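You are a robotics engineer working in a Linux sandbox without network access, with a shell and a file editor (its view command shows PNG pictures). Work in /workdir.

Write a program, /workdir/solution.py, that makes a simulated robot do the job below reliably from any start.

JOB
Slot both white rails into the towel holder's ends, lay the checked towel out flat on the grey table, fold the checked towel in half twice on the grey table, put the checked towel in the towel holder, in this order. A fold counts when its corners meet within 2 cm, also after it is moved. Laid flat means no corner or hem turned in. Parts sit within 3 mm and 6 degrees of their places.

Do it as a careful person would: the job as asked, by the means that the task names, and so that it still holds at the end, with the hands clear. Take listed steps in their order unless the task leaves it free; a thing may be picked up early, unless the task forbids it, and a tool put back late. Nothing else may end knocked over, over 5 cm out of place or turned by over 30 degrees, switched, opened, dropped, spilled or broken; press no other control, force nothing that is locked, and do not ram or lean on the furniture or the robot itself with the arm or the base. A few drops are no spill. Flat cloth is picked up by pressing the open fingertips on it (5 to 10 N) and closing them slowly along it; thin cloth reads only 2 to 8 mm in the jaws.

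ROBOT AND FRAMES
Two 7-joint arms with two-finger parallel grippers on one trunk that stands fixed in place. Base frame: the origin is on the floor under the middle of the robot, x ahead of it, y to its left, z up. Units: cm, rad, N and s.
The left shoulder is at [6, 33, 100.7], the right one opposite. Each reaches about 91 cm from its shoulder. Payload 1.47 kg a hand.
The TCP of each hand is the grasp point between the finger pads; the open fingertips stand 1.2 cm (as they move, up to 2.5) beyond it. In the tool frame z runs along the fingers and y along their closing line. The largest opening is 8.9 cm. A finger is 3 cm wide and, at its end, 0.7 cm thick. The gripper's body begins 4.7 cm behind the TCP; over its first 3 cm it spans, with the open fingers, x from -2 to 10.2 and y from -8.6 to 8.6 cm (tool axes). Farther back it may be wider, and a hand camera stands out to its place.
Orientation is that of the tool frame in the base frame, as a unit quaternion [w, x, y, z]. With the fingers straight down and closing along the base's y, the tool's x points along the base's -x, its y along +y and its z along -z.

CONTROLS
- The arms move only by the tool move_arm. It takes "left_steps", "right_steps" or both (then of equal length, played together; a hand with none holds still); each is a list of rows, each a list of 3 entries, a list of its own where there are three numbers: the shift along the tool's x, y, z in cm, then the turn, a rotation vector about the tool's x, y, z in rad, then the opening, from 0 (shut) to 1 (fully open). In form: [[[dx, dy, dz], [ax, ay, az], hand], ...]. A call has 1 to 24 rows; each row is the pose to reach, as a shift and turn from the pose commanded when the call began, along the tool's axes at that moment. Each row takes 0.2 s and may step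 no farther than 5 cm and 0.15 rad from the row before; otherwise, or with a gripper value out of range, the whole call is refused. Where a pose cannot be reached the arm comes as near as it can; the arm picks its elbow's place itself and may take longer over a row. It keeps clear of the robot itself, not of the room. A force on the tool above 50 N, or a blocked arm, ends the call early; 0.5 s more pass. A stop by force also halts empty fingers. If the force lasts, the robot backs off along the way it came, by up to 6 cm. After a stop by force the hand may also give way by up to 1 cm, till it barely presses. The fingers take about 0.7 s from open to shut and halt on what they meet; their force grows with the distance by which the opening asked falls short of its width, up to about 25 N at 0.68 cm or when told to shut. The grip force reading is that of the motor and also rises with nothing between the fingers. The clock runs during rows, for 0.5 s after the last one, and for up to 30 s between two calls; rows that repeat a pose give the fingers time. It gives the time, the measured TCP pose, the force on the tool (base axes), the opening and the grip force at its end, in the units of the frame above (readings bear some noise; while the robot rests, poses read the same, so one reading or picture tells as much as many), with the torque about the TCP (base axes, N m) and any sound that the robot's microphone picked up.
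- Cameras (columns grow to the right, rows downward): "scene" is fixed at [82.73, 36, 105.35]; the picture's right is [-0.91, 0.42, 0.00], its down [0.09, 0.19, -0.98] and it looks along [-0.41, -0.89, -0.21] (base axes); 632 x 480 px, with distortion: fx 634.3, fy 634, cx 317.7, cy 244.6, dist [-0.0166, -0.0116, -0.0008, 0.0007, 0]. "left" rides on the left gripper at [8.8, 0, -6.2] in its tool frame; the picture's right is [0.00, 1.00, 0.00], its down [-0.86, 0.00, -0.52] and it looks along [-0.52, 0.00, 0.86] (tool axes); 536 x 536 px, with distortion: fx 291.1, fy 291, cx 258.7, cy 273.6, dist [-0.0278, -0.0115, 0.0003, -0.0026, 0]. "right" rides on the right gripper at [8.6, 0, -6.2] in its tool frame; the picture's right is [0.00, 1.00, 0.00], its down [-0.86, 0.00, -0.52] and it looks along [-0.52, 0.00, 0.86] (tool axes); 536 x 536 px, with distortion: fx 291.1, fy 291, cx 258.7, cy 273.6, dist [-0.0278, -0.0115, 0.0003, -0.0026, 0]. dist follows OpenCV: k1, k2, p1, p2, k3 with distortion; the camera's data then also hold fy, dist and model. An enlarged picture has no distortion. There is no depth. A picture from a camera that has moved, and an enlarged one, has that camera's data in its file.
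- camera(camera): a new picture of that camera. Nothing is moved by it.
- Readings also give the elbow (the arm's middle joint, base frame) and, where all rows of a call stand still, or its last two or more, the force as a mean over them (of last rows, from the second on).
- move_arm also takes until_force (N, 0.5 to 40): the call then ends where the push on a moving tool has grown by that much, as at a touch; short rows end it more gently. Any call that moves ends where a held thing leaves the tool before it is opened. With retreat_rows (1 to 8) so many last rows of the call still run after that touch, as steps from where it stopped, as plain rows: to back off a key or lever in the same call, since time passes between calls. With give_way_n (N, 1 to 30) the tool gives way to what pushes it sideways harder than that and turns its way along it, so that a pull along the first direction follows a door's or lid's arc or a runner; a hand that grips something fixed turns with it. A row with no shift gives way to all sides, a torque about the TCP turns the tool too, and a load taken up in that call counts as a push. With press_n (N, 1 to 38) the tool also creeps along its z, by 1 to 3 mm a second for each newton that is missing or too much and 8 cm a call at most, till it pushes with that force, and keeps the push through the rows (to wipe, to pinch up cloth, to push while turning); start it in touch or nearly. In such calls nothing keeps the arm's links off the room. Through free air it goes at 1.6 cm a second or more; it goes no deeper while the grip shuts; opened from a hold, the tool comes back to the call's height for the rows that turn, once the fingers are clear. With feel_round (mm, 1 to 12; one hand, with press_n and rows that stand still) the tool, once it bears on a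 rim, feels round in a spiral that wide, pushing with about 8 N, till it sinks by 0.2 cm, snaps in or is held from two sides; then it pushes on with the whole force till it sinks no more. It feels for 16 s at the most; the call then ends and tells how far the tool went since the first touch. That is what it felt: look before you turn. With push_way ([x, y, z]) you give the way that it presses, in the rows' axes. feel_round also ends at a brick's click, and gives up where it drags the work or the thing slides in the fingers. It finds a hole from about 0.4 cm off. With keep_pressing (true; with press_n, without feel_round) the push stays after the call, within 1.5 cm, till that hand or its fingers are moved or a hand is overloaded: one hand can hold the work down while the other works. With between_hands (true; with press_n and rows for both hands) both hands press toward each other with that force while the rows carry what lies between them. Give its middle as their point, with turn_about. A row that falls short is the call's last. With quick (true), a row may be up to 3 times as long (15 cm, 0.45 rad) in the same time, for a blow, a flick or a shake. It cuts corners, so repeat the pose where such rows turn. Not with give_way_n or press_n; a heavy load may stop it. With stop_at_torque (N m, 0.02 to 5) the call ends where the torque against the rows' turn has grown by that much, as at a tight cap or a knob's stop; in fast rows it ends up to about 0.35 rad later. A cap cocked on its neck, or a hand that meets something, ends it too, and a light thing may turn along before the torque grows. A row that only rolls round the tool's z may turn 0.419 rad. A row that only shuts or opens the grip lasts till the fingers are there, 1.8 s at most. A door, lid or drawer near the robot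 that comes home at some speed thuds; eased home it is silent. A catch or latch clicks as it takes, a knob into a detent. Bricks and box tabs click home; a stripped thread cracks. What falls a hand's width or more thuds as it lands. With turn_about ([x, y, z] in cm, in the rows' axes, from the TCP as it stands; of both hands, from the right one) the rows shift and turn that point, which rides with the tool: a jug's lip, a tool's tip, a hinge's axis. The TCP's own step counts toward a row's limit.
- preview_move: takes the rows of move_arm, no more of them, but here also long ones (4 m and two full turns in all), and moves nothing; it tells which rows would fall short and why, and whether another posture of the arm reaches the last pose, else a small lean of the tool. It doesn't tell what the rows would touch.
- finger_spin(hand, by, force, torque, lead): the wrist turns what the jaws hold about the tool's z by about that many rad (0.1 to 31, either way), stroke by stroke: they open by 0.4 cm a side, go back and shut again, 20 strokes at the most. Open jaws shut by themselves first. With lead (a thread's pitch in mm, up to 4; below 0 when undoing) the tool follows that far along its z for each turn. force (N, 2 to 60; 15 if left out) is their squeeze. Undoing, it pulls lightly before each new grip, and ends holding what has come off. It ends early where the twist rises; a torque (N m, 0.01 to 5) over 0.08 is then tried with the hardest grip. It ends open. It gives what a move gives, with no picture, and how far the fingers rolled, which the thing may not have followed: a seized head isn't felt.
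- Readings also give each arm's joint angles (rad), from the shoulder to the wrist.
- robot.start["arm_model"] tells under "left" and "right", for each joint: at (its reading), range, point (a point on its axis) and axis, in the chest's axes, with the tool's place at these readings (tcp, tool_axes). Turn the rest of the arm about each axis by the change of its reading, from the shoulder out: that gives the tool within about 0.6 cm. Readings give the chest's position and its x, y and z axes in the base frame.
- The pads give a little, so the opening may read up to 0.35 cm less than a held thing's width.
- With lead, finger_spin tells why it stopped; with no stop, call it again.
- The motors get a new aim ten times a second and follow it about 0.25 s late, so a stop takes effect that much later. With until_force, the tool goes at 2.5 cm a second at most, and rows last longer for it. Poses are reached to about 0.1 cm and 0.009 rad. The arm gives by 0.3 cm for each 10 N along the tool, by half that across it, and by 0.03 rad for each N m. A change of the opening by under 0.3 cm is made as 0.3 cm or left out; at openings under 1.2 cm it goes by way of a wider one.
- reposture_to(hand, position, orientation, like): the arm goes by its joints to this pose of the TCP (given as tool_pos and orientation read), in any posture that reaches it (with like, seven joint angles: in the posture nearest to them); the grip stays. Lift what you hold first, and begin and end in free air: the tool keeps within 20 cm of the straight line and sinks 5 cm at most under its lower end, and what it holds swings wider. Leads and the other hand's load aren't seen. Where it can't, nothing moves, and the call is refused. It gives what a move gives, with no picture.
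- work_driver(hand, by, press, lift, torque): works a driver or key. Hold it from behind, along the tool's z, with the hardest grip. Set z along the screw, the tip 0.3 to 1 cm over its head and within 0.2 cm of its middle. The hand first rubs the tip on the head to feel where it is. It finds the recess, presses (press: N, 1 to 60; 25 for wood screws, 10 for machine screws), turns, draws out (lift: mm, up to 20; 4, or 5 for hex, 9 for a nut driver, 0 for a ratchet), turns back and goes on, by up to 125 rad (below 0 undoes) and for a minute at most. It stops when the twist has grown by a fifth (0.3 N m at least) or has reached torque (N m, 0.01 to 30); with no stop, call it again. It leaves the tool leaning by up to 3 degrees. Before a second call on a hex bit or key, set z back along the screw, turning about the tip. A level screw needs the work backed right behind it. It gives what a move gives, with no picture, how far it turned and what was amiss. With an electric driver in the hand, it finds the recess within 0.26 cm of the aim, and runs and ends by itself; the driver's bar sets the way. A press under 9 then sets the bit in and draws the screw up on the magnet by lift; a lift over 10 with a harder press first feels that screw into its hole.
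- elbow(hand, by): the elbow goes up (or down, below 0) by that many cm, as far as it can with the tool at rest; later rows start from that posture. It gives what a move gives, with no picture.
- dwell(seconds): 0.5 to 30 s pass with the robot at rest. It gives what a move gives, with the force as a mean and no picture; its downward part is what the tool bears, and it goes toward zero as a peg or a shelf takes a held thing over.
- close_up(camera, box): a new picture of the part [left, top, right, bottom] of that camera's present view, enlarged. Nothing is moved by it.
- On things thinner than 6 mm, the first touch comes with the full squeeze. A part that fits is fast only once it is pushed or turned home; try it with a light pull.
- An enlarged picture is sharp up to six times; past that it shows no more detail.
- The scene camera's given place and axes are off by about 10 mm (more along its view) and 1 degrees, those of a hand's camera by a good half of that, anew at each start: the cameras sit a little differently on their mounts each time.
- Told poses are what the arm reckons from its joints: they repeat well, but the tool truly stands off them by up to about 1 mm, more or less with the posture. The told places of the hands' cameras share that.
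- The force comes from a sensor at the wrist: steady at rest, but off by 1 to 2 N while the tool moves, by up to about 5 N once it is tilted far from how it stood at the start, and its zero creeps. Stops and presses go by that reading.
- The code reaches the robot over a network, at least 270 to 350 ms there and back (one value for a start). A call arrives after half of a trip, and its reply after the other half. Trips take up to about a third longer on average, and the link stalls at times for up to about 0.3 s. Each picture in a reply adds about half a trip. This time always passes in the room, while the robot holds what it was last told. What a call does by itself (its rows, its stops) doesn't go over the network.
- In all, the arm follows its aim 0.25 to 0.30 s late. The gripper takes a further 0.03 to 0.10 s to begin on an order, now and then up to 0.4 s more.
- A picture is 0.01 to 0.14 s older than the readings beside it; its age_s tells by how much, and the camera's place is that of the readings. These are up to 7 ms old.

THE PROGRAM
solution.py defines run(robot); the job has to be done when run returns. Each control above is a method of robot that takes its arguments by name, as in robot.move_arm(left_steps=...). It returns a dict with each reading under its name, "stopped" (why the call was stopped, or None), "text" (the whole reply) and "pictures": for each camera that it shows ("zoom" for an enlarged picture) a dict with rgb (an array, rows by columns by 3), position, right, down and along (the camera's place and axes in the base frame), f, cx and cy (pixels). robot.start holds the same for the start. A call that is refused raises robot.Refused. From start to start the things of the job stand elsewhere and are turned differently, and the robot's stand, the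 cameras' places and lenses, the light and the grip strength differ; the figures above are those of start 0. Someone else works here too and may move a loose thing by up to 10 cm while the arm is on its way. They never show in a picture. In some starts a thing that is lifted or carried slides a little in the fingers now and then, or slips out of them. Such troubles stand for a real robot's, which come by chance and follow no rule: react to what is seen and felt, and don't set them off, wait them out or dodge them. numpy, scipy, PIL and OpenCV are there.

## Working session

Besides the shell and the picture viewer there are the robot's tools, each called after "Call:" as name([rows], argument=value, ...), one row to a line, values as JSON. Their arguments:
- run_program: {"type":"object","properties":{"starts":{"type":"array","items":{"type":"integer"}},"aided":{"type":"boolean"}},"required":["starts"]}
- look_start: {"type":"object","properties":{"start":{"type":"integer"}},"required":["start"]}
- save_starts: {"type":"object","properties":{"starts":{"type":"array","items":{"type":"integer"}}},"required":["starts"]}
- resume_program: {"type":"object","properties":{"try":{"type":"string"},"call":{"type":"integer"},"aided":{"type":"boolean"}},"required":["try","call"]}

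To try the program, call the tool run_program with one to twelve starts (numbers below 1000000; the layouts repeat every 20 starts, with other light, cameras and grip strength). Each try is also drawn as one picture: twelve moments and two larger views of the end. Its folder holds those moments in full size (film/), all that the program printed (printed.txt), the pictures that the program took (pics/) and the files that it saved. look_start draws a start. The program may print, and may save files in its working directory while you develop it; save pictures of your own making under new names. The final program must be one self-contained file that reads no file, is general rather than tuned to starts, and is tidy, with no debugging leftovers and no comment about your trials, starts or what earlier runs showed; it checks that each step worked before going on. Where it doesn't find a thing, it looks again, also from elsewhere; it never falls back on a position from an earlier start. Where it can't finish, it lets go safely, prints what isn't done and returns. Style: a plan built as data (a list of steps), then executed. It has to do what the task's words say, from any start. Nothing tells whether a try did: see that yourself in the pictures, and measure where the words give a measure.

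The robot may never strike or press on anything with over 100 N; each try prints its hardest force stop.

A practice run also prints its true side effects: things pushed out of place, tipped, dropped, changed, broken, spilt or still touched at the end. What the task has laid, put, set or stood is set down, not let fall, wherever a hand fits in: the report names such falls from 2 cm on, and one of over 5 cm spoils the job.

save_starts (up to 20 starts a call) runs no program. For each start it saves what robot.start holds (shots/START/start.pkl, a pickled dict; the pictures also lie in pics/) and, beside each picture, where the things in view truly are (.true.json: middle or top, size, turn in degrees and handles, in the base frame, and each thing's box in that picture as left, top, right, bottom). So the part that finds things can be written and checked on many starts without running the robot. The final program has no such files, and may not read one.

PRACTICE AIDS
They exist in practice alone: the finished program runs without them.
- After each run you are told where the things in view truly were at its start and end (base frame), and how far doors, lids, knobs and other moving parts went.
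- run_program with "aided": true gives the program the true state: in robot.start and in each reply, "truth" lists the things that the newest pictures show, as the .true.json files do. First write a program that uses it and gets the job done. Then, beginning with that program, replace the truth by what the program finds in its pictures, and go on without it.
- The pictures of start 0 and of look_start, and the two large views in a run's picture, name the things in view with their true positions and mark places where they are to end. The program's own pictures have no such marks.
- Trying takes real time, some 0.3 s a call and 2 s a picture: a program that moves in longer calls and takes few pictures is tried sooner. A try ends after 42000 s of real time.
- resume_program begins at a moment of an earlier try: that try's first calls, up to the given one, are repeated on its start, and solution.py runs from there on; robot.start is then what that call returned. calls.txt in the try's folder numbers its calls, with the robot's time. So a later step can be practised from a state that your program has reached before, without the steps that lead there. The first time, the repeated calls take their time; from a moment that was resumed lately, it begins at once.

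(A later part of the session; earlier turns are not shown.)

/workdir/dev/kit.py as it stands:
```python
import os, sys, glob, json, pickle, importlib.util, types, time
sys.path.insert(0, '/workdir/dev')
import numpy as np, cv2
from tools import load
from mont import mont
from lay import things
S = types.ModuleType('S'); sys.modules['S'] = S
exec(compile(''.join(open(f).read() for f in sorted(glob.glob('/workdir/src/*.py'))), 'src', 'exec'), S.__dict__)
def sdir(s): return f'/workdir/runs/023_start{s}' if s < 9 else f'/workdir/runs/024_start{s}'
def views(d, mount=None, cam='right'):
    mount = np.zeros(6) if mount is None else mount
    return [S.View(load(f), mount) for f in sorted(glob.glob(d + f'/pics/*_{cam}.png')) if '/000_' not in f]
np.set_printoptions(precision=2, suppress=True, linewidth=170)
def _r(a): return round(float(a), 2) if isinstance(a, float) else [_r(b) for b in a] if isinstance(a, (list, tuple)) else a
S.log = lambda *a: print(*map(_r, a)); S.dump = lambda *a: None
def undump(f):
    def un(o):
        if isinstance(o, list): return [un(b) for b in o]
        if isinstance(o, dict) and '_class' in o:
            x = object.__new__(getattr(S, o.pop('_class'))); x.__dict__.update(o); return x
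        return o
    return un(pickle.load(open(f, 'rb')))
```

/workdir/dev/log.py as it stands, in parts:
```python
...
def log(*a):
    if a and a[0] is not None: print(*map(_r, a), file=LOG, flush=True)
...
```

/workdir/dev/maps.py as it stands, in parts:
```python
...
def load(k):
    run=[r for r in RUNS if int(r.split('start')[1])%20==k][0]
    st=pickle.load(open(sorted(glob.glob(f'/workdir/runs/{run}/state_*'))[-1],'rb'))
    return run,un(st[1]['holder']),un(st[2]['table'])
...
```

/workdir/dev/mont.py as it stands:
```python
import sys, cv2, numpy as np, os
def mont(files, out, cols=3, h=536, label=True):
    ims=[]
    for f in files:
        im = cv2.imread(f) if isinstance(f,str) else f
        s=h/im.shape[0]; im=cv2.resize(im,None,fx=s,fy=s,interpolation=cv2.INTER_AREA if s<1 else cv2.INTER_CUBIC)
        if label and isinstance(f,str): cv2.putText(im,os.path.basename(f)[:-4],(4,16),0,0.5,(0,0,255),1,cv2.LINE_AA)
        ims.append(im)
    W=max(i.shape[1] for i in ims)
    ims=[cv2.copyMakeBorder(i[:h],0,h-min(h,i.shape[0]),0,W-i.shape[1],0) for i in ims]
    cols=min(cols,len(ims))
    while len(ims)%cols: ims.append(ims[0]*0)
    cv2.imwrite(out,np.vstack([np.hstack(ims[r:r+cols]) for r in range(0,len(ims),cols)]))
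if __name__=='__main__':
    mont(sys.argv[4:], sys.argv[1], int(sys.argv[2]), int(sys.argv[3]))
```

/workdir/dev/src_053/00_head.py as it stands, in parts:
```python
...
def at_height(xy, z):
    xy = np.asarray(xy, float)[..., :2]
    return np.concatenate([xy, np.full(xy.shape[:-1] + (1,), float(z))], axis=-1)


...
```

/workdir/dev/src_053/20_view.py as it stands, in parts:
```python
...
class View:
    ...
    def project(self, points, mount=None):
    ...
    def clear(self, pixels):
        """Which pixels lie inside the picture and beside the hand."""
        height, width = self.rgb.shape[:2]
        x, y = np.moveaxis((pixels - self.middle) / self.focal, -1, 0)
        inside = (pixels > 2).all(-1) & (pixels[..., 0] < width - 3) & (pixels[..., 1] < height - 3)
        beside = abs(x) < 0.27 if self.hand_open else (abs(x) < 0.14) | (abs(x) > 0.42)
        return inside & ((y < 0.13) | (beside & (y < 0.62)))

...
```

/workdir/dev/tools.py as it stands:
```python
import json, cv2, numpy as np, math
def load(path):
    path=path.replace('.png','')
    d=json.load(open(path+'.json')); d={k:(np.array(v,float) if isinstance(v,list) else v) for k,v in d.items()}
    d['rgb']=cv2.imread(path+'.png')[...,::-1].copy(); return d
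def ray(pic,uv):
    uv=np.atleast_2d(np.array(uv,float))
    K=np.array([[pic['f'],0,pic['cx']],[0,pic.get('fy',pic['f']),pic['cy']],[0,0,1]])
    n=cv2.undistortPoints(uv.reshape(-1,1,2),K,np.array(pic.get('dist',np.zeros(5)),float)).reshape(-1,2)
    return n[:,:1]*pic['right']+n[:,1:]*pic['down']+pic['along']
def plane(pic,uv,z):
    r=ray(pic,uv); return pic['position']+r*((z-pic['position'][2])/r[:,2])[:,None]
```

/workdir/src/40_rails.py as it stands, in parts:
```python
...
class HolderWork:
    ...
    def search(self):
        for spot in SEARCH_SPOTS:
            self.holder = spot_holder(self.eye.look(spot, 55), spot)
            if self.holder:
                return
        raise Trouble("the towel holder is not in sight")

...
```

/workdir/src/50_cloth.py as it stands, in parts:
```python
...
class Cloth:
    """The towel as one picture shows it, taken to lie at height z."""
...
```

```bash
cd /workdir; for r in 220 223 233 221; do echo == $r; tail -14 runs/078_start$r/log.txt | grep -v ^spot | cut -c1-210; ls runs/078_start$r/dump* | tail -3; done
```

```text
== 220
landing [ 50.   -12.13] 20.0 0.6
  moved 863.4 [['left', array([56.77,  5.03, 99.5 ]), 0.24], ['right', array([ 57.75, -24.71,  99.61]), 0.24]]
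   TRUTH [[0.3, -17.4, 3.7], [-0.3, 16.0, 3.6], [-0.2, 17.2, 4.1], [0.2, -16.0, 3.8]] [57.4  -9.25] 0.07 101.1 pairs [ 1.4  1.3 33.4 33.2 34.6 32. ]
  moved 867.8 [['left', array([ 68.43,  10.28, 100.51]), 0.24], ['right', array([ 78.62, -17.52, 100.49]), 0.24]]
   TRUTH [[6.2, -16.2, 5.2], [-4.7, 15.4, 4.9], [-7.4, 15.5, 5.3], [6.0, -14.7, 4.5]] [73.33 -3.1 ] 0.09 101.7 pairs [ 1.7  2.7 33.4 33.  34.5 31.9]
  moved 869.6 [['left', array([67.56, 10.04, 97.69]), 0.24], ['right', array([ 77.69, -17.74,  97.73]), 0.24]]
   TRUTH [[6.3, -16.2, 2.4], [-4.6, 15.4, 2.1], [-7.4, 15.6, 2.4], [5.7, -14.8, 1.8]] [72.7  -3.25] 0.09 98.9 pairs [ 1.6  2.8 33.5 33.2 34.7 32. ]
   TRUTH [[6.2, -16.3, 0.9], [-5.6, 15.4, 0.2], [-6.4, 16.0, 0.1], [5.9, -15.0, 0.8]] [59.73 -7.97] 0.51 76.6 pairs [ 1.3  1.  33.8 33.4 34.7 32.5]
STEP see that the first fold meets 879.6
TROUBLE Trouble('the towel could not be brought into view')
runs/078_start220/dump_28_cloth.pkl
runs/078_start220/dump_29_cloth.pkl
runs/078_start220/dump_30_cloth.pkl
== 223
landing [50.  -9.7] 12.0 0.6
  moved 393.1 [['left', array([47.96,  7.77, 99.54]), 0.24], ['right', array([ 45.9 , -21.83,  99.66]), 0.24]]
   TRUTH [[-0.4, -16.9, 3.8], [1.8, 16.2, 3.5], [0.3, 16.8, 3.7], [-1.8, -16.2, 3.6]] [47.08 -7.22] 0.06 101.3 pairs [ 1.6  1.6 33.2 33.1 33.7 32.6]
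  moved 398.6 [['left', array([ 71.37,   9.76, 100.28]), 0.24], ['right', array([ 77.6 , -18.77, 100.49]), 0.24]]
   TRUTH [[4.4, -16.4, 5.2], [-2.7, 16.2, 4.9], [-4.7, 16.3, 4.4], [2.8, -16.0, 4.4]] [75.55 -4.47] 0.1 101.8 pairs [ 1.8  2.1 33.4 33.2 34.  32.7]
  moved 400.4 [['left', array([70.36,  9.78, 97.67]), 0.24], ['right', array([ 76.45, -19.06,  97.63]), 0.24]]
   TRUTH [[4.3, -16.4, 2.3], [-2.4, 16.2, 2.2], [-4.6, 16.2, 1.7], [2.8, -16.1, 1.5]] [74.22 -4.53] 0.09 99.0 pairs [ 1.7  2.3 33.3 33.1 33.8 32.7]
   TRUTH [[3.5, -16.6, 0.5], [-3.5, 16.2, 0.4], [-3.5, 16.5, 0.1], [3.5, -16.2, 0.1]] [60.75 -7.43] 0.51 76.5 pairs [ 0.6  0.4 33.5 33.5 33.8 33.1]
STEP see that the first fold meets 411.0
TROUBLE Trouble('the towel could not be brought into view')
runs/078_start223/dump_15_cloth.pkl
runs/078_start223/dump_16_cloth.pkl
runs/078_start223/dump_17_cloth.pkl
== 233
landing [ 45.   -21.84] 4.0 0.6
  moved 525.8 [['left', array([ 47.76,  -7.97, 100.1 ]), 0.32], ['right', array([ 47.88, -37.67, 100.2 ]), 0.27]]
   TRUTH [[-0.4, -17.3, 4.6], [1.5, 16.2, 4.0], [0.4, 17.2, 4.0], [-1.6, -16.0, 4.1]] [ 47.58 -22.97] 0.06 101.7 pairs [ 1.8  1.5 33.6 33.3 34.5 32.3]
  moved 530.1 [['left', array([ 69.12,  -5.38, 100.8 ]), 0.32], ['right', array([ 71.25, -34.59, 100.8 ]), 0.27]]
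   TRUTH [[1.3, -17.2, 5.4], [-0.3, 16.4, 5.1], [-1.0, 17.1, 4.6], [-0.0, -16.2, 4.8]] [ 71.25 -20.07] 0.1 102.2 pairs [ 1.8  1.  33.6 33.3 34.4 32.6]
  moved 531.8 [['left', array([68.19, -5.39, 98.11]), 0.32], ['right', array([ 70.25, -34.89,  98.11]), 0.27]]
   TRUTH [[1.7, -17.2, 2.6], [-0.1, 16.4, 2.4], [-1.8, 17.0, 2.0], [0.2, -16.2, 2.1]] [ 69.7 -20.2] 0.09 99.5 pairs [ 1.9  1.8 33.6 33.3 34.4 32.6]
   TRUTH [[1.1, -17.1, 0.5], [-1.1, 16.4, 0.3], [-1.2, 17.0, 0.1], [1.2, -16.3, 0.2]] [ 55.6 -21.2] 0.5 76.7 pairs [ 0.9  0.6 33.6 33.4 34.2 32.8]
STEP see that the first fold meets 541.7
TROUBLE Trouble('the towel could not be brought into view')
runs/078_start233/dump_17_cloth.pkl
runs/078_start233/dump_18_cloth.pkl
runs/078_start233/dump_19_cloth.pkl
== 221
landing [ 56.   -17.59] 0.0 1.4
  moved 489.3 [['left', array([ 56.77, -12.22,  92.99]), 0.59], ['right', array([ 39.44, -21.83,  93.56]), 0.45]]
   TRUTH [[0.7, -0.9, 3.8], [-0.3, 0.6, 4.1], [-0.2, 0.4, 3.4], [-0.3, -0.0, 3.5]] [ 57.97 -11.77] 0.06 95.2 pairs [1.4 0.7 1.8 0.4 1.6 0.8]
  moved 495.4 [['left', array([77.71, -7.77, 94.17]), 0.45], ['right', array([ 77.73, -27.46,  94.2 ]), 0.38]]
   TRUTH [[0.9, 0.5, 6.7], [-0.7, -0.2, 5.1], [-0.2, 0.1, 4.8], [0.0, -0.5, 5.1]] [78.9  -6.23] 0.08 94.8 pairs [2.1 0.7 2.4 0.7 2.2 0.8]
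  moved 497.2 [['left', array([76.83, -7.63, 91.51]), 0.45], ['right', array([ 76.78, -27.48,  91.51]), 0.38]]
   TRUTH [[1.0, 0.5, 3.9], [-0.7, -0.1, 2.3], [-0.2, 0.1, 2.1], [-0.0, -0.5, 2.4]] [78.22 -6.2 ] 0.08 92.0 pairs [2.1 0.6 2.4 0.7 2.2 0.8]
   TRUTH [[-0.0, 0.1, 0.6], [-0.7, 0.2, 0.1], [0.3, 0.2, 0.3], [0.4, -0.5, 0.4]] [63.4 -6.1] 0.26 76.4 pairs [0.7 1.  0.9 0.7 0.4 1.3]
STEP look at the holder again 506.6
  end -1 1.0 0.7016415 0.43400684 0.79 [ 0.02 -0.07  0.  ] 0.09
  end 1 0.77 0.6369856 0.43400684 0.86 [-0.07  0.04  0.  ] 0.04
inspect 0.6 [ 42.05 -55.66  74.  ] [-1, 1] []
STEP see that the second fold meets 511.6
TROUBLE Trouble('the towel could not be brought into view')
runs/078_start221/dump_18_cloth.pkl
runs/078_start221/dump_19_cloth.pkl
runs/078_start221/dump_20_cloth.pkl
```

```bash
cd /workdir && for r in 230 231 227; do echo == $r; sed -n '/STEP see that the first fold/,$p' runs/078_start$r/log.txt | grep -v ^spot | cut -c1-230; done
```

```text
== 230
STEP see that the first fold meets 373.8
cloth [ 50.68 -11.64] 829.65 [0.4, 0.4, 1.0, 2.4]
folded [35.18 24.32 33.61 23.43] 2.12 [35.88, 25.14] [ 70.43 -19.46  50.49   9.51  31.03  -5.07  50.8  -32.25]
   TRUTH [[10.5, -14.6, 0.2], [-7.6, 13.3, 0.1], [-12.0, 13.6, 0.1], [9.2, -12.3, 0.1]] [59.42 -5.  ] 0.53 75.6 pairs [ 2.6  4.4 33.3 33.5 36.1 30.6]
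STEP pinch its new middle 381.5
crease [ 50.69 -11.82] -55.0 skew 4.68
pinch [['right', array([ 42.52, -17.46,  74.28]), 0.81, 7.4, array([0.  , 0.01])]]
  moved 397.7 [['right', array([ 42.66, -17.46,  78.  ]), 0.28]]
pinch [['left', array([59.1 , -6.09, 74.19]), 0.36, 6.7, array([-0.01, -0.  ])]]
   TRUTH [[10.2, -14.4, 0.2], [-7.1, 13.4, 0.1], [-12.4, 13.2, 0.1], [9.1, -12.2, 0.1]] [57.15 -7.45] 0.48 79.5 pairs [ 2.6  5.3 32.7 33.3 35.7 30.2]
pinch [['left', array([59.14, -6.16, 74.2 ]), 0.36, 7.0, array([-0.  , -0.01])]]
   TRUTH [[10.5, -13.4, 0.2], [-6.4, 12.3, 0.1], [-13.2, 12.7, 0.1], [9.2, -11.5, 0.1]] [57.12 -6.97] 0.47 79.5 pairs [ 2.3  6.8 30.8 33.  35.3 28.5]
pinch [['left', array([59.09, -6.18, 74.19]), 0.59, 6.9, array([ 0.  , -0.01])]]
   TRUTH [[9.5, -11.3, 0.1], [-4.4, 9.6, 0.1], [-12.9, 11.4, 0.1], [7.9, -9.6, 0.1]] [58.02 -5.97] 0.44 79.5 pairs [ 2.3  8.7 25.1 29.6 31.9 22.8]
STEP fold it in half again 450.2
landing [56.   -9.43] 0.0 1.4
  moved 454.5 [['left', array([58.81, -6.04, 93.31]), 0.28], ['right', array([ 42.3 , -17.71,  93.99]), 0.28]]
   TRUTH [[2.1, -0.5, 4.5], [-1.2, 3.2, 8.9], [-1.4, -2.3, 2.0], [0.4, -0.3, 5.6]] [57.67 -6.67] 0.1 96.7 pairs [2.  8.8 6.6 4.5 4.7 5.1]
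  moved 460.6 [['left', array([78.1 ,  0.66, 94.81]), 0.28], ['right', array([ 77.97, -19.55,  94.62]), 0.28]]
   TRUTH [[1.0, 1.8, 7.7], [-1.7, 1.9, 9.3], [0.6, -3.0, 3.9], [0.1, -0.8, 7.7]] [80.3  -0.02] 0.11 96.4 pairs [2.8 7.6 3.1 4.4 6.1 3.6]
TROUBLE OutOfReach('left hand out of reach, approached as far as the arm can: row 1 (row 1: the arm would meet the other arm; short by 0.9 cm and 0.0 rad)')
  moved 476.0 [['left', array([ 36.92, -21.57, 131.72]), 0.28]]
  moved 485.2 [['left', array([ 25.06, -13.41, 130.39]), 0.25]]
  moved 492.9 [['left', array([ 72.05, -13.34,  77.14]), 0.25]]
== 231
STEP see that the first fold meets 600.9
cloth [ 51.19 -13.39] 789.31 [0.3, 0.5, 0.7, 0.9]
folded [33.57 23.32 33.58 23.36] 1.31 [34.29, 23.73] [ 70.46 -20.15  50.78   7.04  31.92  -6.68  51.58 -33.9 ]
   TRUTH [[10.1, -13.8, 0.2], [-9.6, 13.4, 0.2], [-10.1, 13.6, 0.1], [9.6, -13.2, 0.1]] [60.6  -6.35] 0.51 76.2 pairs [ 0.9  0.6 33.6 33.3 34.1 32.7]
STEP pinch its new middle 609.9
crease [ 51.18 -13.43] -53.95 skew -3.13
pinch [['right', array([ 43.44, -19.14,  74.17]), 0.45, 6.8, array([0.01, 0.  ])]]
  moved 626.4 [['right', array([ 43.43, -19.04,  78.02]), 0.45]]
pinch [['left', array([59.37, -7.66, 74.21]), 0.4, 8.3, array([ 0.  , -0.01])]]
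   TRUTH [[8.9, -12.3, 0.2], [-8.5, 11.7, 0.2], [-9.1, 12.1, 0.1], [8.5, -11.6, 0.1]] [60.15 -7.12] 0.44 79.4 pairs [ 0.8  0.7 29.6 29.5 30.3 28.8]
STEP fold it in half again 636.1
landing [ 55.   -13.72] 0.0 1.4
  moved 640.4 [['left', array([59.04, -7.64, 93.05]), 0.25], ['right', array([ 43.23, -19.22,  93.59]), 0.45]]
   TRUTH [[5.8, 2.4, 4.0], [3.1, 3.2, 4.6], [-7.6, 2.0, 0.2], [-1.3, -7.4, 0.1]] [ 55.5  -10.35] 0.11 95.0 pairs [12.7 11.6  2.9 11.3 13.9 12.3]
  moved 646.0 [['left', array([76.77, -3.83, 94.32]), 0.25], ['right', array([ 76.81, -23.64,  94.2 ]), 0.4]]
   TRUTH [[2.6, 7.8, 6.9], [1.8, 6.6, 5.7], [-6.5, -9.5, 0.1], [2.1, -4.8, 0.1]] [76.5  -9.65] 0.12 95.2 pairs [14.3 19.   1.8  9.8 20.7 12.8]
TROUBLE OutOfReach('left hand out of reach, approached as far as the arm can: row 1 (row 1: the arm would meet the other arm; short by 0.8 cm and 0.0 rad)')
  moved 661.4 [['left', array([ 43.  , -28.08, 132.12]), 0.25]]
  moved 673.3 [['left', array([ 31.05, -21.78, 130.56]), 0.25]]
  moved 680.7 [['left', array([ 68.85, -18.81,  77.3 ]), 0.25]]
== 227
STEP see that the first fold meets 443.2
cloth [54.34 -6.54] 786.7 [0.2, 0.3, 0.5, 0.5]
folded [33.66 23.44 33.06 23.31] 0.48 [33.84, 23.76] [ 71.85 -17.13  58.12  13.6   36.87   3.72  50.46 -26.42]
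   TRUTH [[7.0, -15.5, 0.4], [-6.8, 15.2, 0.3], [-6.9, 15.3, 0.1], [6.8, -15.0, 0.2]] [64.72 -1.5 ] 0.52 74.8 pairs [ 0.6  0.2 33.7 33.3 33.8 33.1]
STEP pinch its new middle 450.4
crease [54.33 -6.56] -65.79 skew -0.66
pinch [['right', array([ 45.46, -10.43,  74.16]), 0.57, 7.8, array([0.01, 0.01])]]
  moved 470.6 [['right', array([ 45.61, -10.52,  77.96]), 0.53]]
pinch [['left', array([63.55, -2.63, 74.19]), 0.46, 7.0, array([ 0.01, -0.  ])]]
   TRUTH [[6.2, -13.6, 0.4], [-6.1, 13.4, 0.3], [-6.2, 13.6, 0.1], [6.1, -13.5, 0.2]] [64.4  -2.12] 0.44 79.3 pairs [ 0.2  0.3 29.7 29.8 29.9 29.5]
STEP fold it in half again 483.9
landing [56.   -3.27] -8.0 1.4
  moved 488.1 [['left', array([63.23, -2.5 , 92.84]), 0.23], ['right', array([ 45.4 , -10.64,  93.47]), 0.53]]
   TRUTH [[6.2, 0.7, 4.0], [4.3, 2.2, 4.0], [-7.3, 5.0, 0.1], [-3.2, -7.8, 0.3]] [59.4  -4.75] 0.12 94.8 pairs [13.2 12.6  2.4 13.5 14.7 13. ]
  moved 493.6 [['left', array([78.95,  3.5 , 94.27]), 0.23], ['right', array([ 76.13, -15.95,  94.23]), 0.49]]
   TRUTH [[3.9, 8.8, 6.9], [2.8, 7.8, 5.3], [-8.3, -6.4, 0.1], [1.5, -10.2, 0.2]] [77.28 -3.65] 0.13 95.3 pairs [20.3 18.8  2.2 10.5 20.7 18.7]
  moved 495.3 [['left', array([77.98,  3.67, 91.33]), 0.23], ['right', array([ 75.19, -15.98,  91.37]), 0.49]]
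   TRUTH [[3.6, 8.8, 4.0], [2.8, 8.0, 2.4], [-9.4, -6.6, 0.1], [2.9, -10.2, 0.2]] [76.18 -3.55] 0.13 92.2 pairs [19.3 19.1  2.  12.8 20.5 18.2]
   TRUTH [[1.3, 9.3, 0.3], [0.8, 9.3, 0.1], [-7.2, -6.4, 0.1], [5.1, -12.1, 0.5]] [63.5  -2.27] 0.28 78.6 pairs [21.7 17.6  0.5 13.6 17.9 21.8]
STEP look at the holder again 504.9
  end 1 1.0 0.6245047 0.4155084 0.9 [ 0.05 -0.02  0.  ] 0.14
  end -1 1.0 0.6806687 0.4155084 0.88 [ 0.08 -0.11  0.  ] -0.15
inspect 0.74 [ 59.28 -48.29  74.  ] [1, -1] []
STEP see that the second fold meets 508.0
cloth [56.28 -4.85] 442.61 [0.5, 0.5, 0.8, 2.0]
folded [23.41 21.62 24.5  15.07] 1.82 [25.25, 23.12] [ 48.62   8.85  45.4  -14.34  66.79 -17.51  63.55   6.78]
   TRUTH [[1.3, 9.2, 0.3], [0.8, 9.3, 0.1], [-7.2, -6.4, 0.1], [5.1, -12.1, 0.5]] [63.5 -2.3] 0.29 78.5 pairs [21.6 17.6  0.5 13.6 17.8 21.8]
TROUBLE Trouble("the towel's corners do not meet")
```

```bash
cd /workdir && ls -ld --time-style=full-iso runs/078_start2*/film.png | cut -c30-; cd dev; cat > t13.py <<'E'
from kit import *
ims=[]
for f in sys.argv[1:]:
    v,near=undump('/workdir/runs/'+f)
    c=S.Cloth(v,near,74.4)
    im=v.rgb[...,::-1].copy()
    p=v.project(S.at_height(c.outline,74.4)); cv2.polylines(im,[np.int32(p)],True,(255,0,0),1)
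    g=np.moveaxis(np.indices(im.shape[:2])[::-1],0,-1).astype(float); im[~v.clear(g)]//=2
    print(f,near,c.centre,c.whole,v.stated_place); ims.append(im)
mont(ims,'/workdir/tmp/m.png',4,400)
E
python3 t13.py 078_start220/dump_23_cloth.pkl 078_start220/dump_30_cloth.pkl 078_start223/dump_10_cloth.pkl 078_start223/dump_17_cloth.pkl 078_start233/dump_12_cloth.pkl 078_start233/dump_19_cloth.pkl 078_start221/dump_13_cloth.pkl 078_start221/dump_20_cloth.pkl
```

```text
948 1970-01-01 00:00:00.000000000 +0000 runs/078_start220/film.png
094 1970-01-01 00:00:00.000000000 +0000 runs/078_start221/film.png
106 1970-01-01 00:00:00.000000000 +0000 runs/078_start223/film.png
380 1970-01-01 00:00:00.000000000 +0000 runs/078_start227/film.png
077 1970-01-01 00:00:00.000000000 +0000 runs/078_start228/film.png
777 1970-01-01 00:00:00.000000000 +0000 runs/078_start229/film.png
845 1970-01-01 00:00:00.000000000 +0000 runs/078_start230/film.png
540 1970-01-01 00:00:00.000000000 +0000 runs/078_start231/film.png
304 1970-01-01 00:00:00.000000000 +0000 runs/078_start233/film.png
817 1970-01-01 00:00:00.000000000 +0000 runs/078_start235/film.png
566 1970-01-01 00:00:00.000000000 +0000 runs/078_start238/film.png
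077 1970-01-01 00:00:00.000000000 +0000 runs/078_start239/film.png
078_start220/dump_23_cloth.pkl [ 50.   -12.13] [ 49.32 -12.67] False [ 48.7 -21.1 106.7]
078_start220/dump_30_cloth.pkl [ 49.28 -12.58] [ 49.26 -12.55] False [ 47.88 -21.02 108.74]
078_start223/dump_10_cloth.pkl [50.  -9.7] [ 48.58 -15.97] False [ 38.16 -35.78  89.14]
078_start223/dump_17_cloth.pkl [ 48.67 -16.  ] [ 48.62 -15.94] False [ 38.15 -35.69  89.27]
078_start233/dump_12_cloth.pkl [ 45.   -21.84] [ 43.43 -31.13] False [ 29.03 -46.04  85.95]
078_start233/dump_19_cloth.pkl [ 43.38 -31.09] [ 43.3  -31.14] False [ 29.03 -46.04  85.95]
078_start221/dump_13_cloth.pkl [ 56.   -17.59] [ 58.85 -27.76] False [ 47.58 -51.17 109.15]
078_start221/dump_20_cloth.pkl [ 58.39 -27.85] [ 58.41 -27.5 ] False [ 47.42 -50.35 109.57]
```

View /workdir/tmp/m.png

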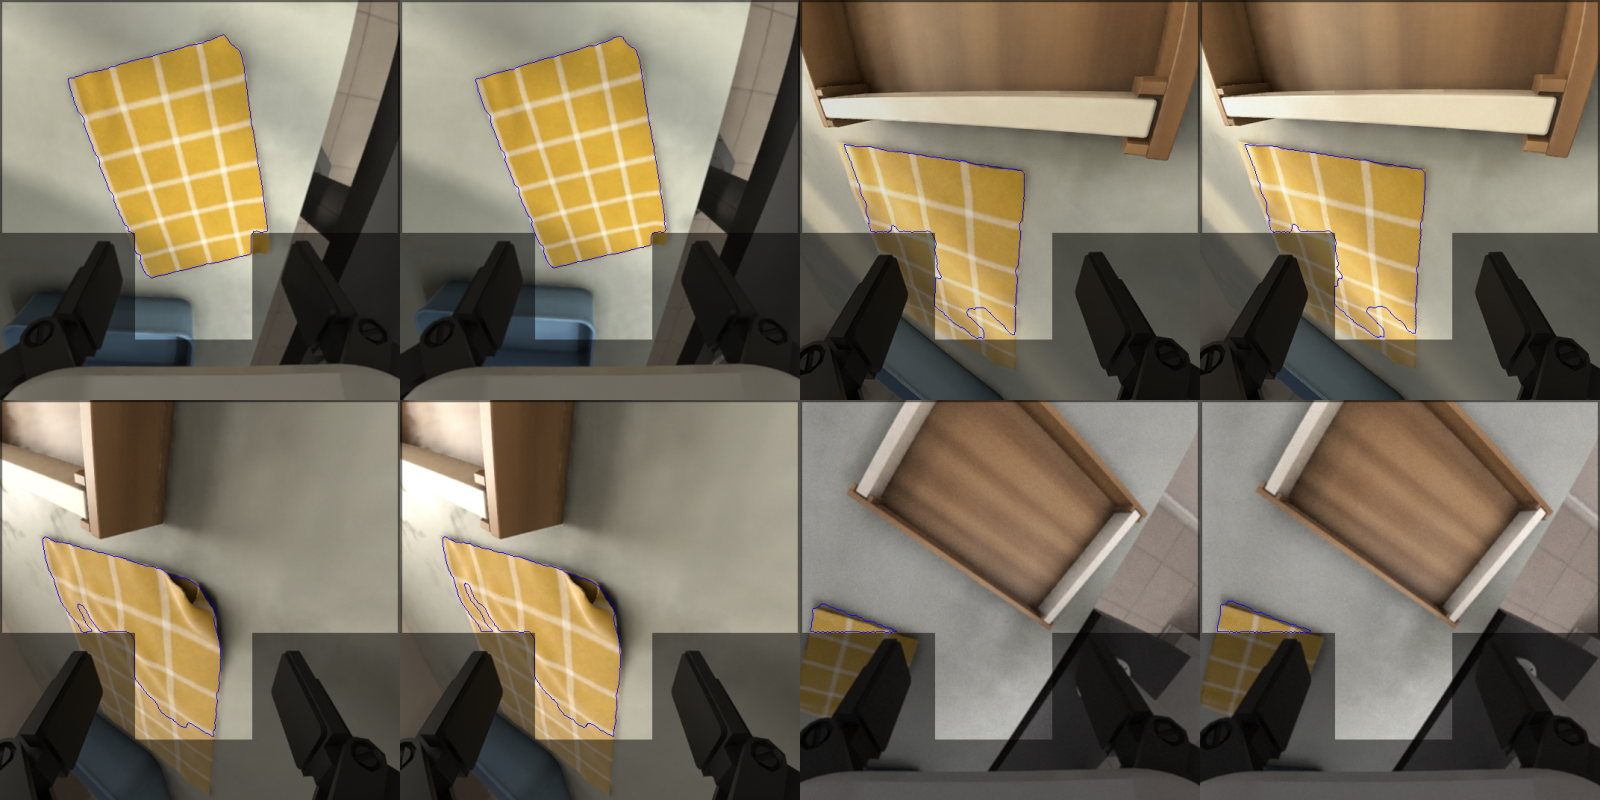

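```bash
cd /workdir && for r in 220 223 233 221; do echo == $r; tail -22 runs/078_start$r/calls.txt | head -8 | cut -c1-400; done
```

```text
== 220
342 875.6 s move_arm
343 877.4 s move_arm
344 879.6 s move_arm
345 882.5 s move_arm
346 884.3 s move_arm
347 884.7 s camera
348 886.0 s move_arm
349 886.3 s camera
== 223
145 407.4 s move_arm
146 409.3 s move_arm
147 411.0 s move_arm
148 414.1 s move_arm
149 415.8 s move_arm
150 416.1 s camera
151 418.4 s move_arm
152 418.8 s camera
== 233
205 537.6 s move_arm
206 540.5 s move_arm
207 541.7 s move_arm
208 545.1 s move_arm
209 546.7 s move_arm
210 547.0 s camera
211 548.3 s move_arm
212 548.5 s camera
== 221
185 506.6 s move_arm
186 511.6 s move_arm
187 511.9 s camera
188 517.4 s move_arm
189 518.4 s move_arm
190 518.7 s camera
191 520.0 s move_arm
192 520.4 s camera
```

```bash
cd /workdir && cat > dev/f2.py <<'E'
import glob,re,sys
for f in sorted(sum((glob.glob(f'/workdir/runs/{r}_*/log.txt') for r in sys.argv[1:]),[])):
    L=open(f).read().splitlines()
    slides=[l for l in L if l.startswith('held')]
    big=sum(max(abs(float(x)) for x in re.findall(r'-?\d+\.\d*',l.split(']')[1]))>.25 for l in slides)
    slips=sum('Slipped' in l for l in L)
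    for i,l in enumerate(L):
        if l.startswith('STEP pinch its new'):
            pre=[x for x in L[max(0,i-5):i] if 'pairs' in x]
            out=[]
            for x in L[i+1:i+60]:
                if x.startswith('STEP') and ('holder' in x or 'corner' in x or 'second' in x): break
                if x.startswith('pinch'): out.append('P'+x[9]+re.search(r'\]\), ([\d.]+)',x).group(1))
                elif x.startswith('  moved'): out.append('m'+'/'.join(re.findall(r'\]\), ([\d.]+)',x)))
                elif 'pairs' in x: out.append('['+' '.join(x.split('pairs')[1].strip(' []').split()[:4])+']')
                elif x.startswith('TROUBLE'): out.append('T'); break
            print(f.split('/')[3],'slides',big,'slips',slips,'f1',' '.join(pre[-1].split('pairs')[1].strip(' []').split()[:4]) if pre else '',' '.join(out)[:210])
E
python3 dev/f2.py 053 059 078; python3 - <<'E'
import pickle
s=pickle.load(open('/workdir/shots/0/start.pkl','rb'))
for j in s['arm_model']['right'].items(): print(j)
E
```

```text
053_start141 slides 0 slips 0 f1 1.4 0.9 33.5 33.2 Pr0.41 m0.41 Pl0.65 [1.5 0.7 29.4 28.6] m0.55/0.41 [2.5 1.1 0.2 2.] m0.53/0.41 [2.7 1.3 0.2 2.5] m0.41/0.41
053_start142 slides 0 slips 0 f1 0.9 3.3 31.6 33.3 Pr0.5 m0.5 Pl0.68 [1. 3.3 27.9 29.5] m0.43/0.5 [1.2 1.6 1.4 2.1] m0.43/0.5 [1.3 1.6 1.4 2.1] m0.5/0.5
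053_start144 slides 0 slips 0 f1 0.4 1.2 32.6 33.5 Pr0.55 m0.55 Pl0.24 [0.6 1.2 29.1 30.5] m0.24/0.55 [15.7 13. 1.7 11.7] m0.24/0.55 [21.6 20.9 2.1 12.5] m0.24/0.4
053_start146 slides 1 slips 0 f1 0.8 0.6 33.3 33.3 Pr0.4 m0.23 Pl0.23 [0.9 2. 29.6 31.9] m0.23/0.23 [19.3 9.9 0.7 14.9] m0.23/0.23 [27.3 20.3 1.1 14.6] m0.23/0.29
053_start148 slides 0 slips 0 f1 0.8 2.7 31.9 33.2 Pr0.24 m0.24 Pl0.24 [2. 2.4 30.5 29.6] m0.24/0.24 [10.2 20. 17.3 1.6] m0.24/0.24 [10.8 26.2 16.9 1.1] m0.24/0.24
053_start158 slides 0 slips 0 f1 0.6 0.6 33.3 33.3 Pr0.53 m0.53 Pl0.53 [0.5 0.7 29.8 30.3] m0.47/0.53 [0.7 0.9 1.4 0.2] m0.47/0.53 [0.5 1.2 1.4 0.2] m0.47/0.53
059_start200 slides 0 slips 0 f1 0.6 0.5 33.8 33.3 Pr0.43 m0.43 Pl0.48 [0.4 0.4 30.1 30.] m0.48/0.43 [0.3 0.6 2.5 1.8] m0.43/0.41 [0.6 2.1 4. 2.1] m0.43/0.41 [0.5 1.4 1.5 0.4]
059_start202 slides 1 slips 0 f1 0.4 0.6 33.3 33.3 Pr0.59 m0.59 Pl0.51 [0.3 0.5 29.7 29.9] m0.41/0.59 [0.7 0.9 1.4 0.2] m0.41/0.59 [0.9 2.2 3.4 0.8] m0.41/0.41 [0.4 1.7 1.6 0.2]
059_start206 slides 1 slips 0 f1 1. 1. 33.1 33. Pr0.6 m0.6 Pl0.52 [0.7 0.9 29.6 29.7] m0.52/0.6 [0.5 0.9 2.1 1.1] m0.48/0.6 [0.4 3.6 4.9 1.5] m0.48/0.4 [0.5 1.9 2.3 1.]
059_start211 slides 1 slips 0 f1 0.9 0.3 33.7 33.4 Pr0.39 m0.39 Pl0.55 [0.8 0.5 29.9 30.2] m0.55/0.39 [1.9 1.1 3.4 0.6] m0.53/0.39 [2.3 1.2 3.7 0.7] m0.53/0.37 [0.8 1.6 1.8 0.5]
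059_start214 slides 1 slips 0 f1 1. 0.8 33.3 33.3 Pr0.53 m0.53 Pl0.53 [0.7 1.2 28.5 29.3] m0.53/0.53 [1.9 2. 3.3 1.] m0.49/0.53 [1.5 2.1 3.1 0.9] m0.49/0.49 [0.9 2.5 2.7 0.9]
078_start221 slides 0 slips 0 f1 0.6 0.4 33.6 33.4 Pr0.45 m0.45 Pl0.63 [0.5 0.6 29.8 29.9] m0.59/0.45 [1.4 0.7 1.8 0.4] m0.45/0.38 [2.1 0.7 2.4 0.7] m0.45/0.38 [2.1 0.6 2.4 0.7] [0.7 1. 0.9 0.7]
078_start227 slides 2 slips 0 f1 0.6 0.2 33.7 33.3 Pr0.57 m0.53 Pl0.46 [0.2 0.3 29.7 29.8] m0.23/0.53 [13.2 12.6 2.4 13.5] m0.23/0.49 [20.3 18.8 2.2 10.5] m0.23/0.49 [19.3 19.1 2. 12.8] [21.7 17.6 0.5 13.6]
078_start228 slides 0 slips 0 f1 0.5 0.2 33.8 33.4 Pr0.52 m0.52 Pl0.52 [0.3 0.4 30. 30.] m0.52/0.52 [0.5 0.4 1. 0.4] m0.43/0.49 [2.2 0.5 2.3 0.9] m0.43/0.49 [2.1 0.4 2.2 0.8] [0.9 0.8 0.7 0.6]
078_start230 slides 0 slips 0 f1 2.6 4.4 33.3 33.5 Pr0.81 m0.28 Pl0.36 [2.6 5.3 32.7 33.3] Pl0.36 [2.3 6.8 30.8 33.] Pl0.59 [2.3 8.7 25.1 29.6] m0.28/0.28 [2. 8.8 6.6 4.5] m0.28/0.28 [2.8 7.6 3.1 4.4] T
078_start231 slides 0 slips 0 f1 0.9 0.6 33.6 33.3 Pr0.45 m0.45 Pl0.4 [0.8 0.7 29.6 29.5] m0.25/0.45 [12.7 11.6 2.9 11.3] m0.25/0.4 [14.3 19. 1.8 9.8] T
078_start235 slides 0 slips 0 f1 1. 0.2 33.2 33.2 Pr0.53 m0.53 Pl0.72 [1. 0.3 29.9 30.] m0.72/0.53 [1.5 1. 0.2 2.4] m0.6/0.48 [2.3 0.8 0.5 3.1] m0.6/0.48 [2.3 0.9 0.5 3.1] [1.3 0.9 0.4 1.3]
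('at', [-1.23534, -0.24365, -0.01361, 2.23437, -0.00436, 1.15279, 1.89473])
('range', [[-3.05433, 3.05433], [-2.02458, 2.05949], [-3.05433, 3.05433], [-0.05236, 3.15905], [-3.05433, 3.05433], [-1.65806, 3.10669], [-3.05433, 3.05433]])
('point', [[6.0, -33.0, 0.0], [6.0, -33.0, 0.0], [3.67, -26.33, 28.43], [5.28, -31.16, 29.7], [16.21, -63.82, 22.81], [16.21, -63.82, 22.81], [18.62, -71.0, 13.1]])
('axis', [[0.0, 0.0, 1.0], [0.9443, 0.3292, 0.0], [-0.0794, 0.2278, 0.9705], [0.9485, 0.3167, 0.0033], [0.2904, -0.8657, -0.4078], [0.948, 0.3183, -0.0006], [-0.0012, 0.0016, -1.0]])
('slides', [False, False, False, False, False, False, False])
('tcp', [18.6, -70.98, -1.88])
('tool_axes', [[-1.0, 0.0, 0.0012], [0.0, 1.0, 0.0016], [-0.0012, 0.0016, -1.0]])
```

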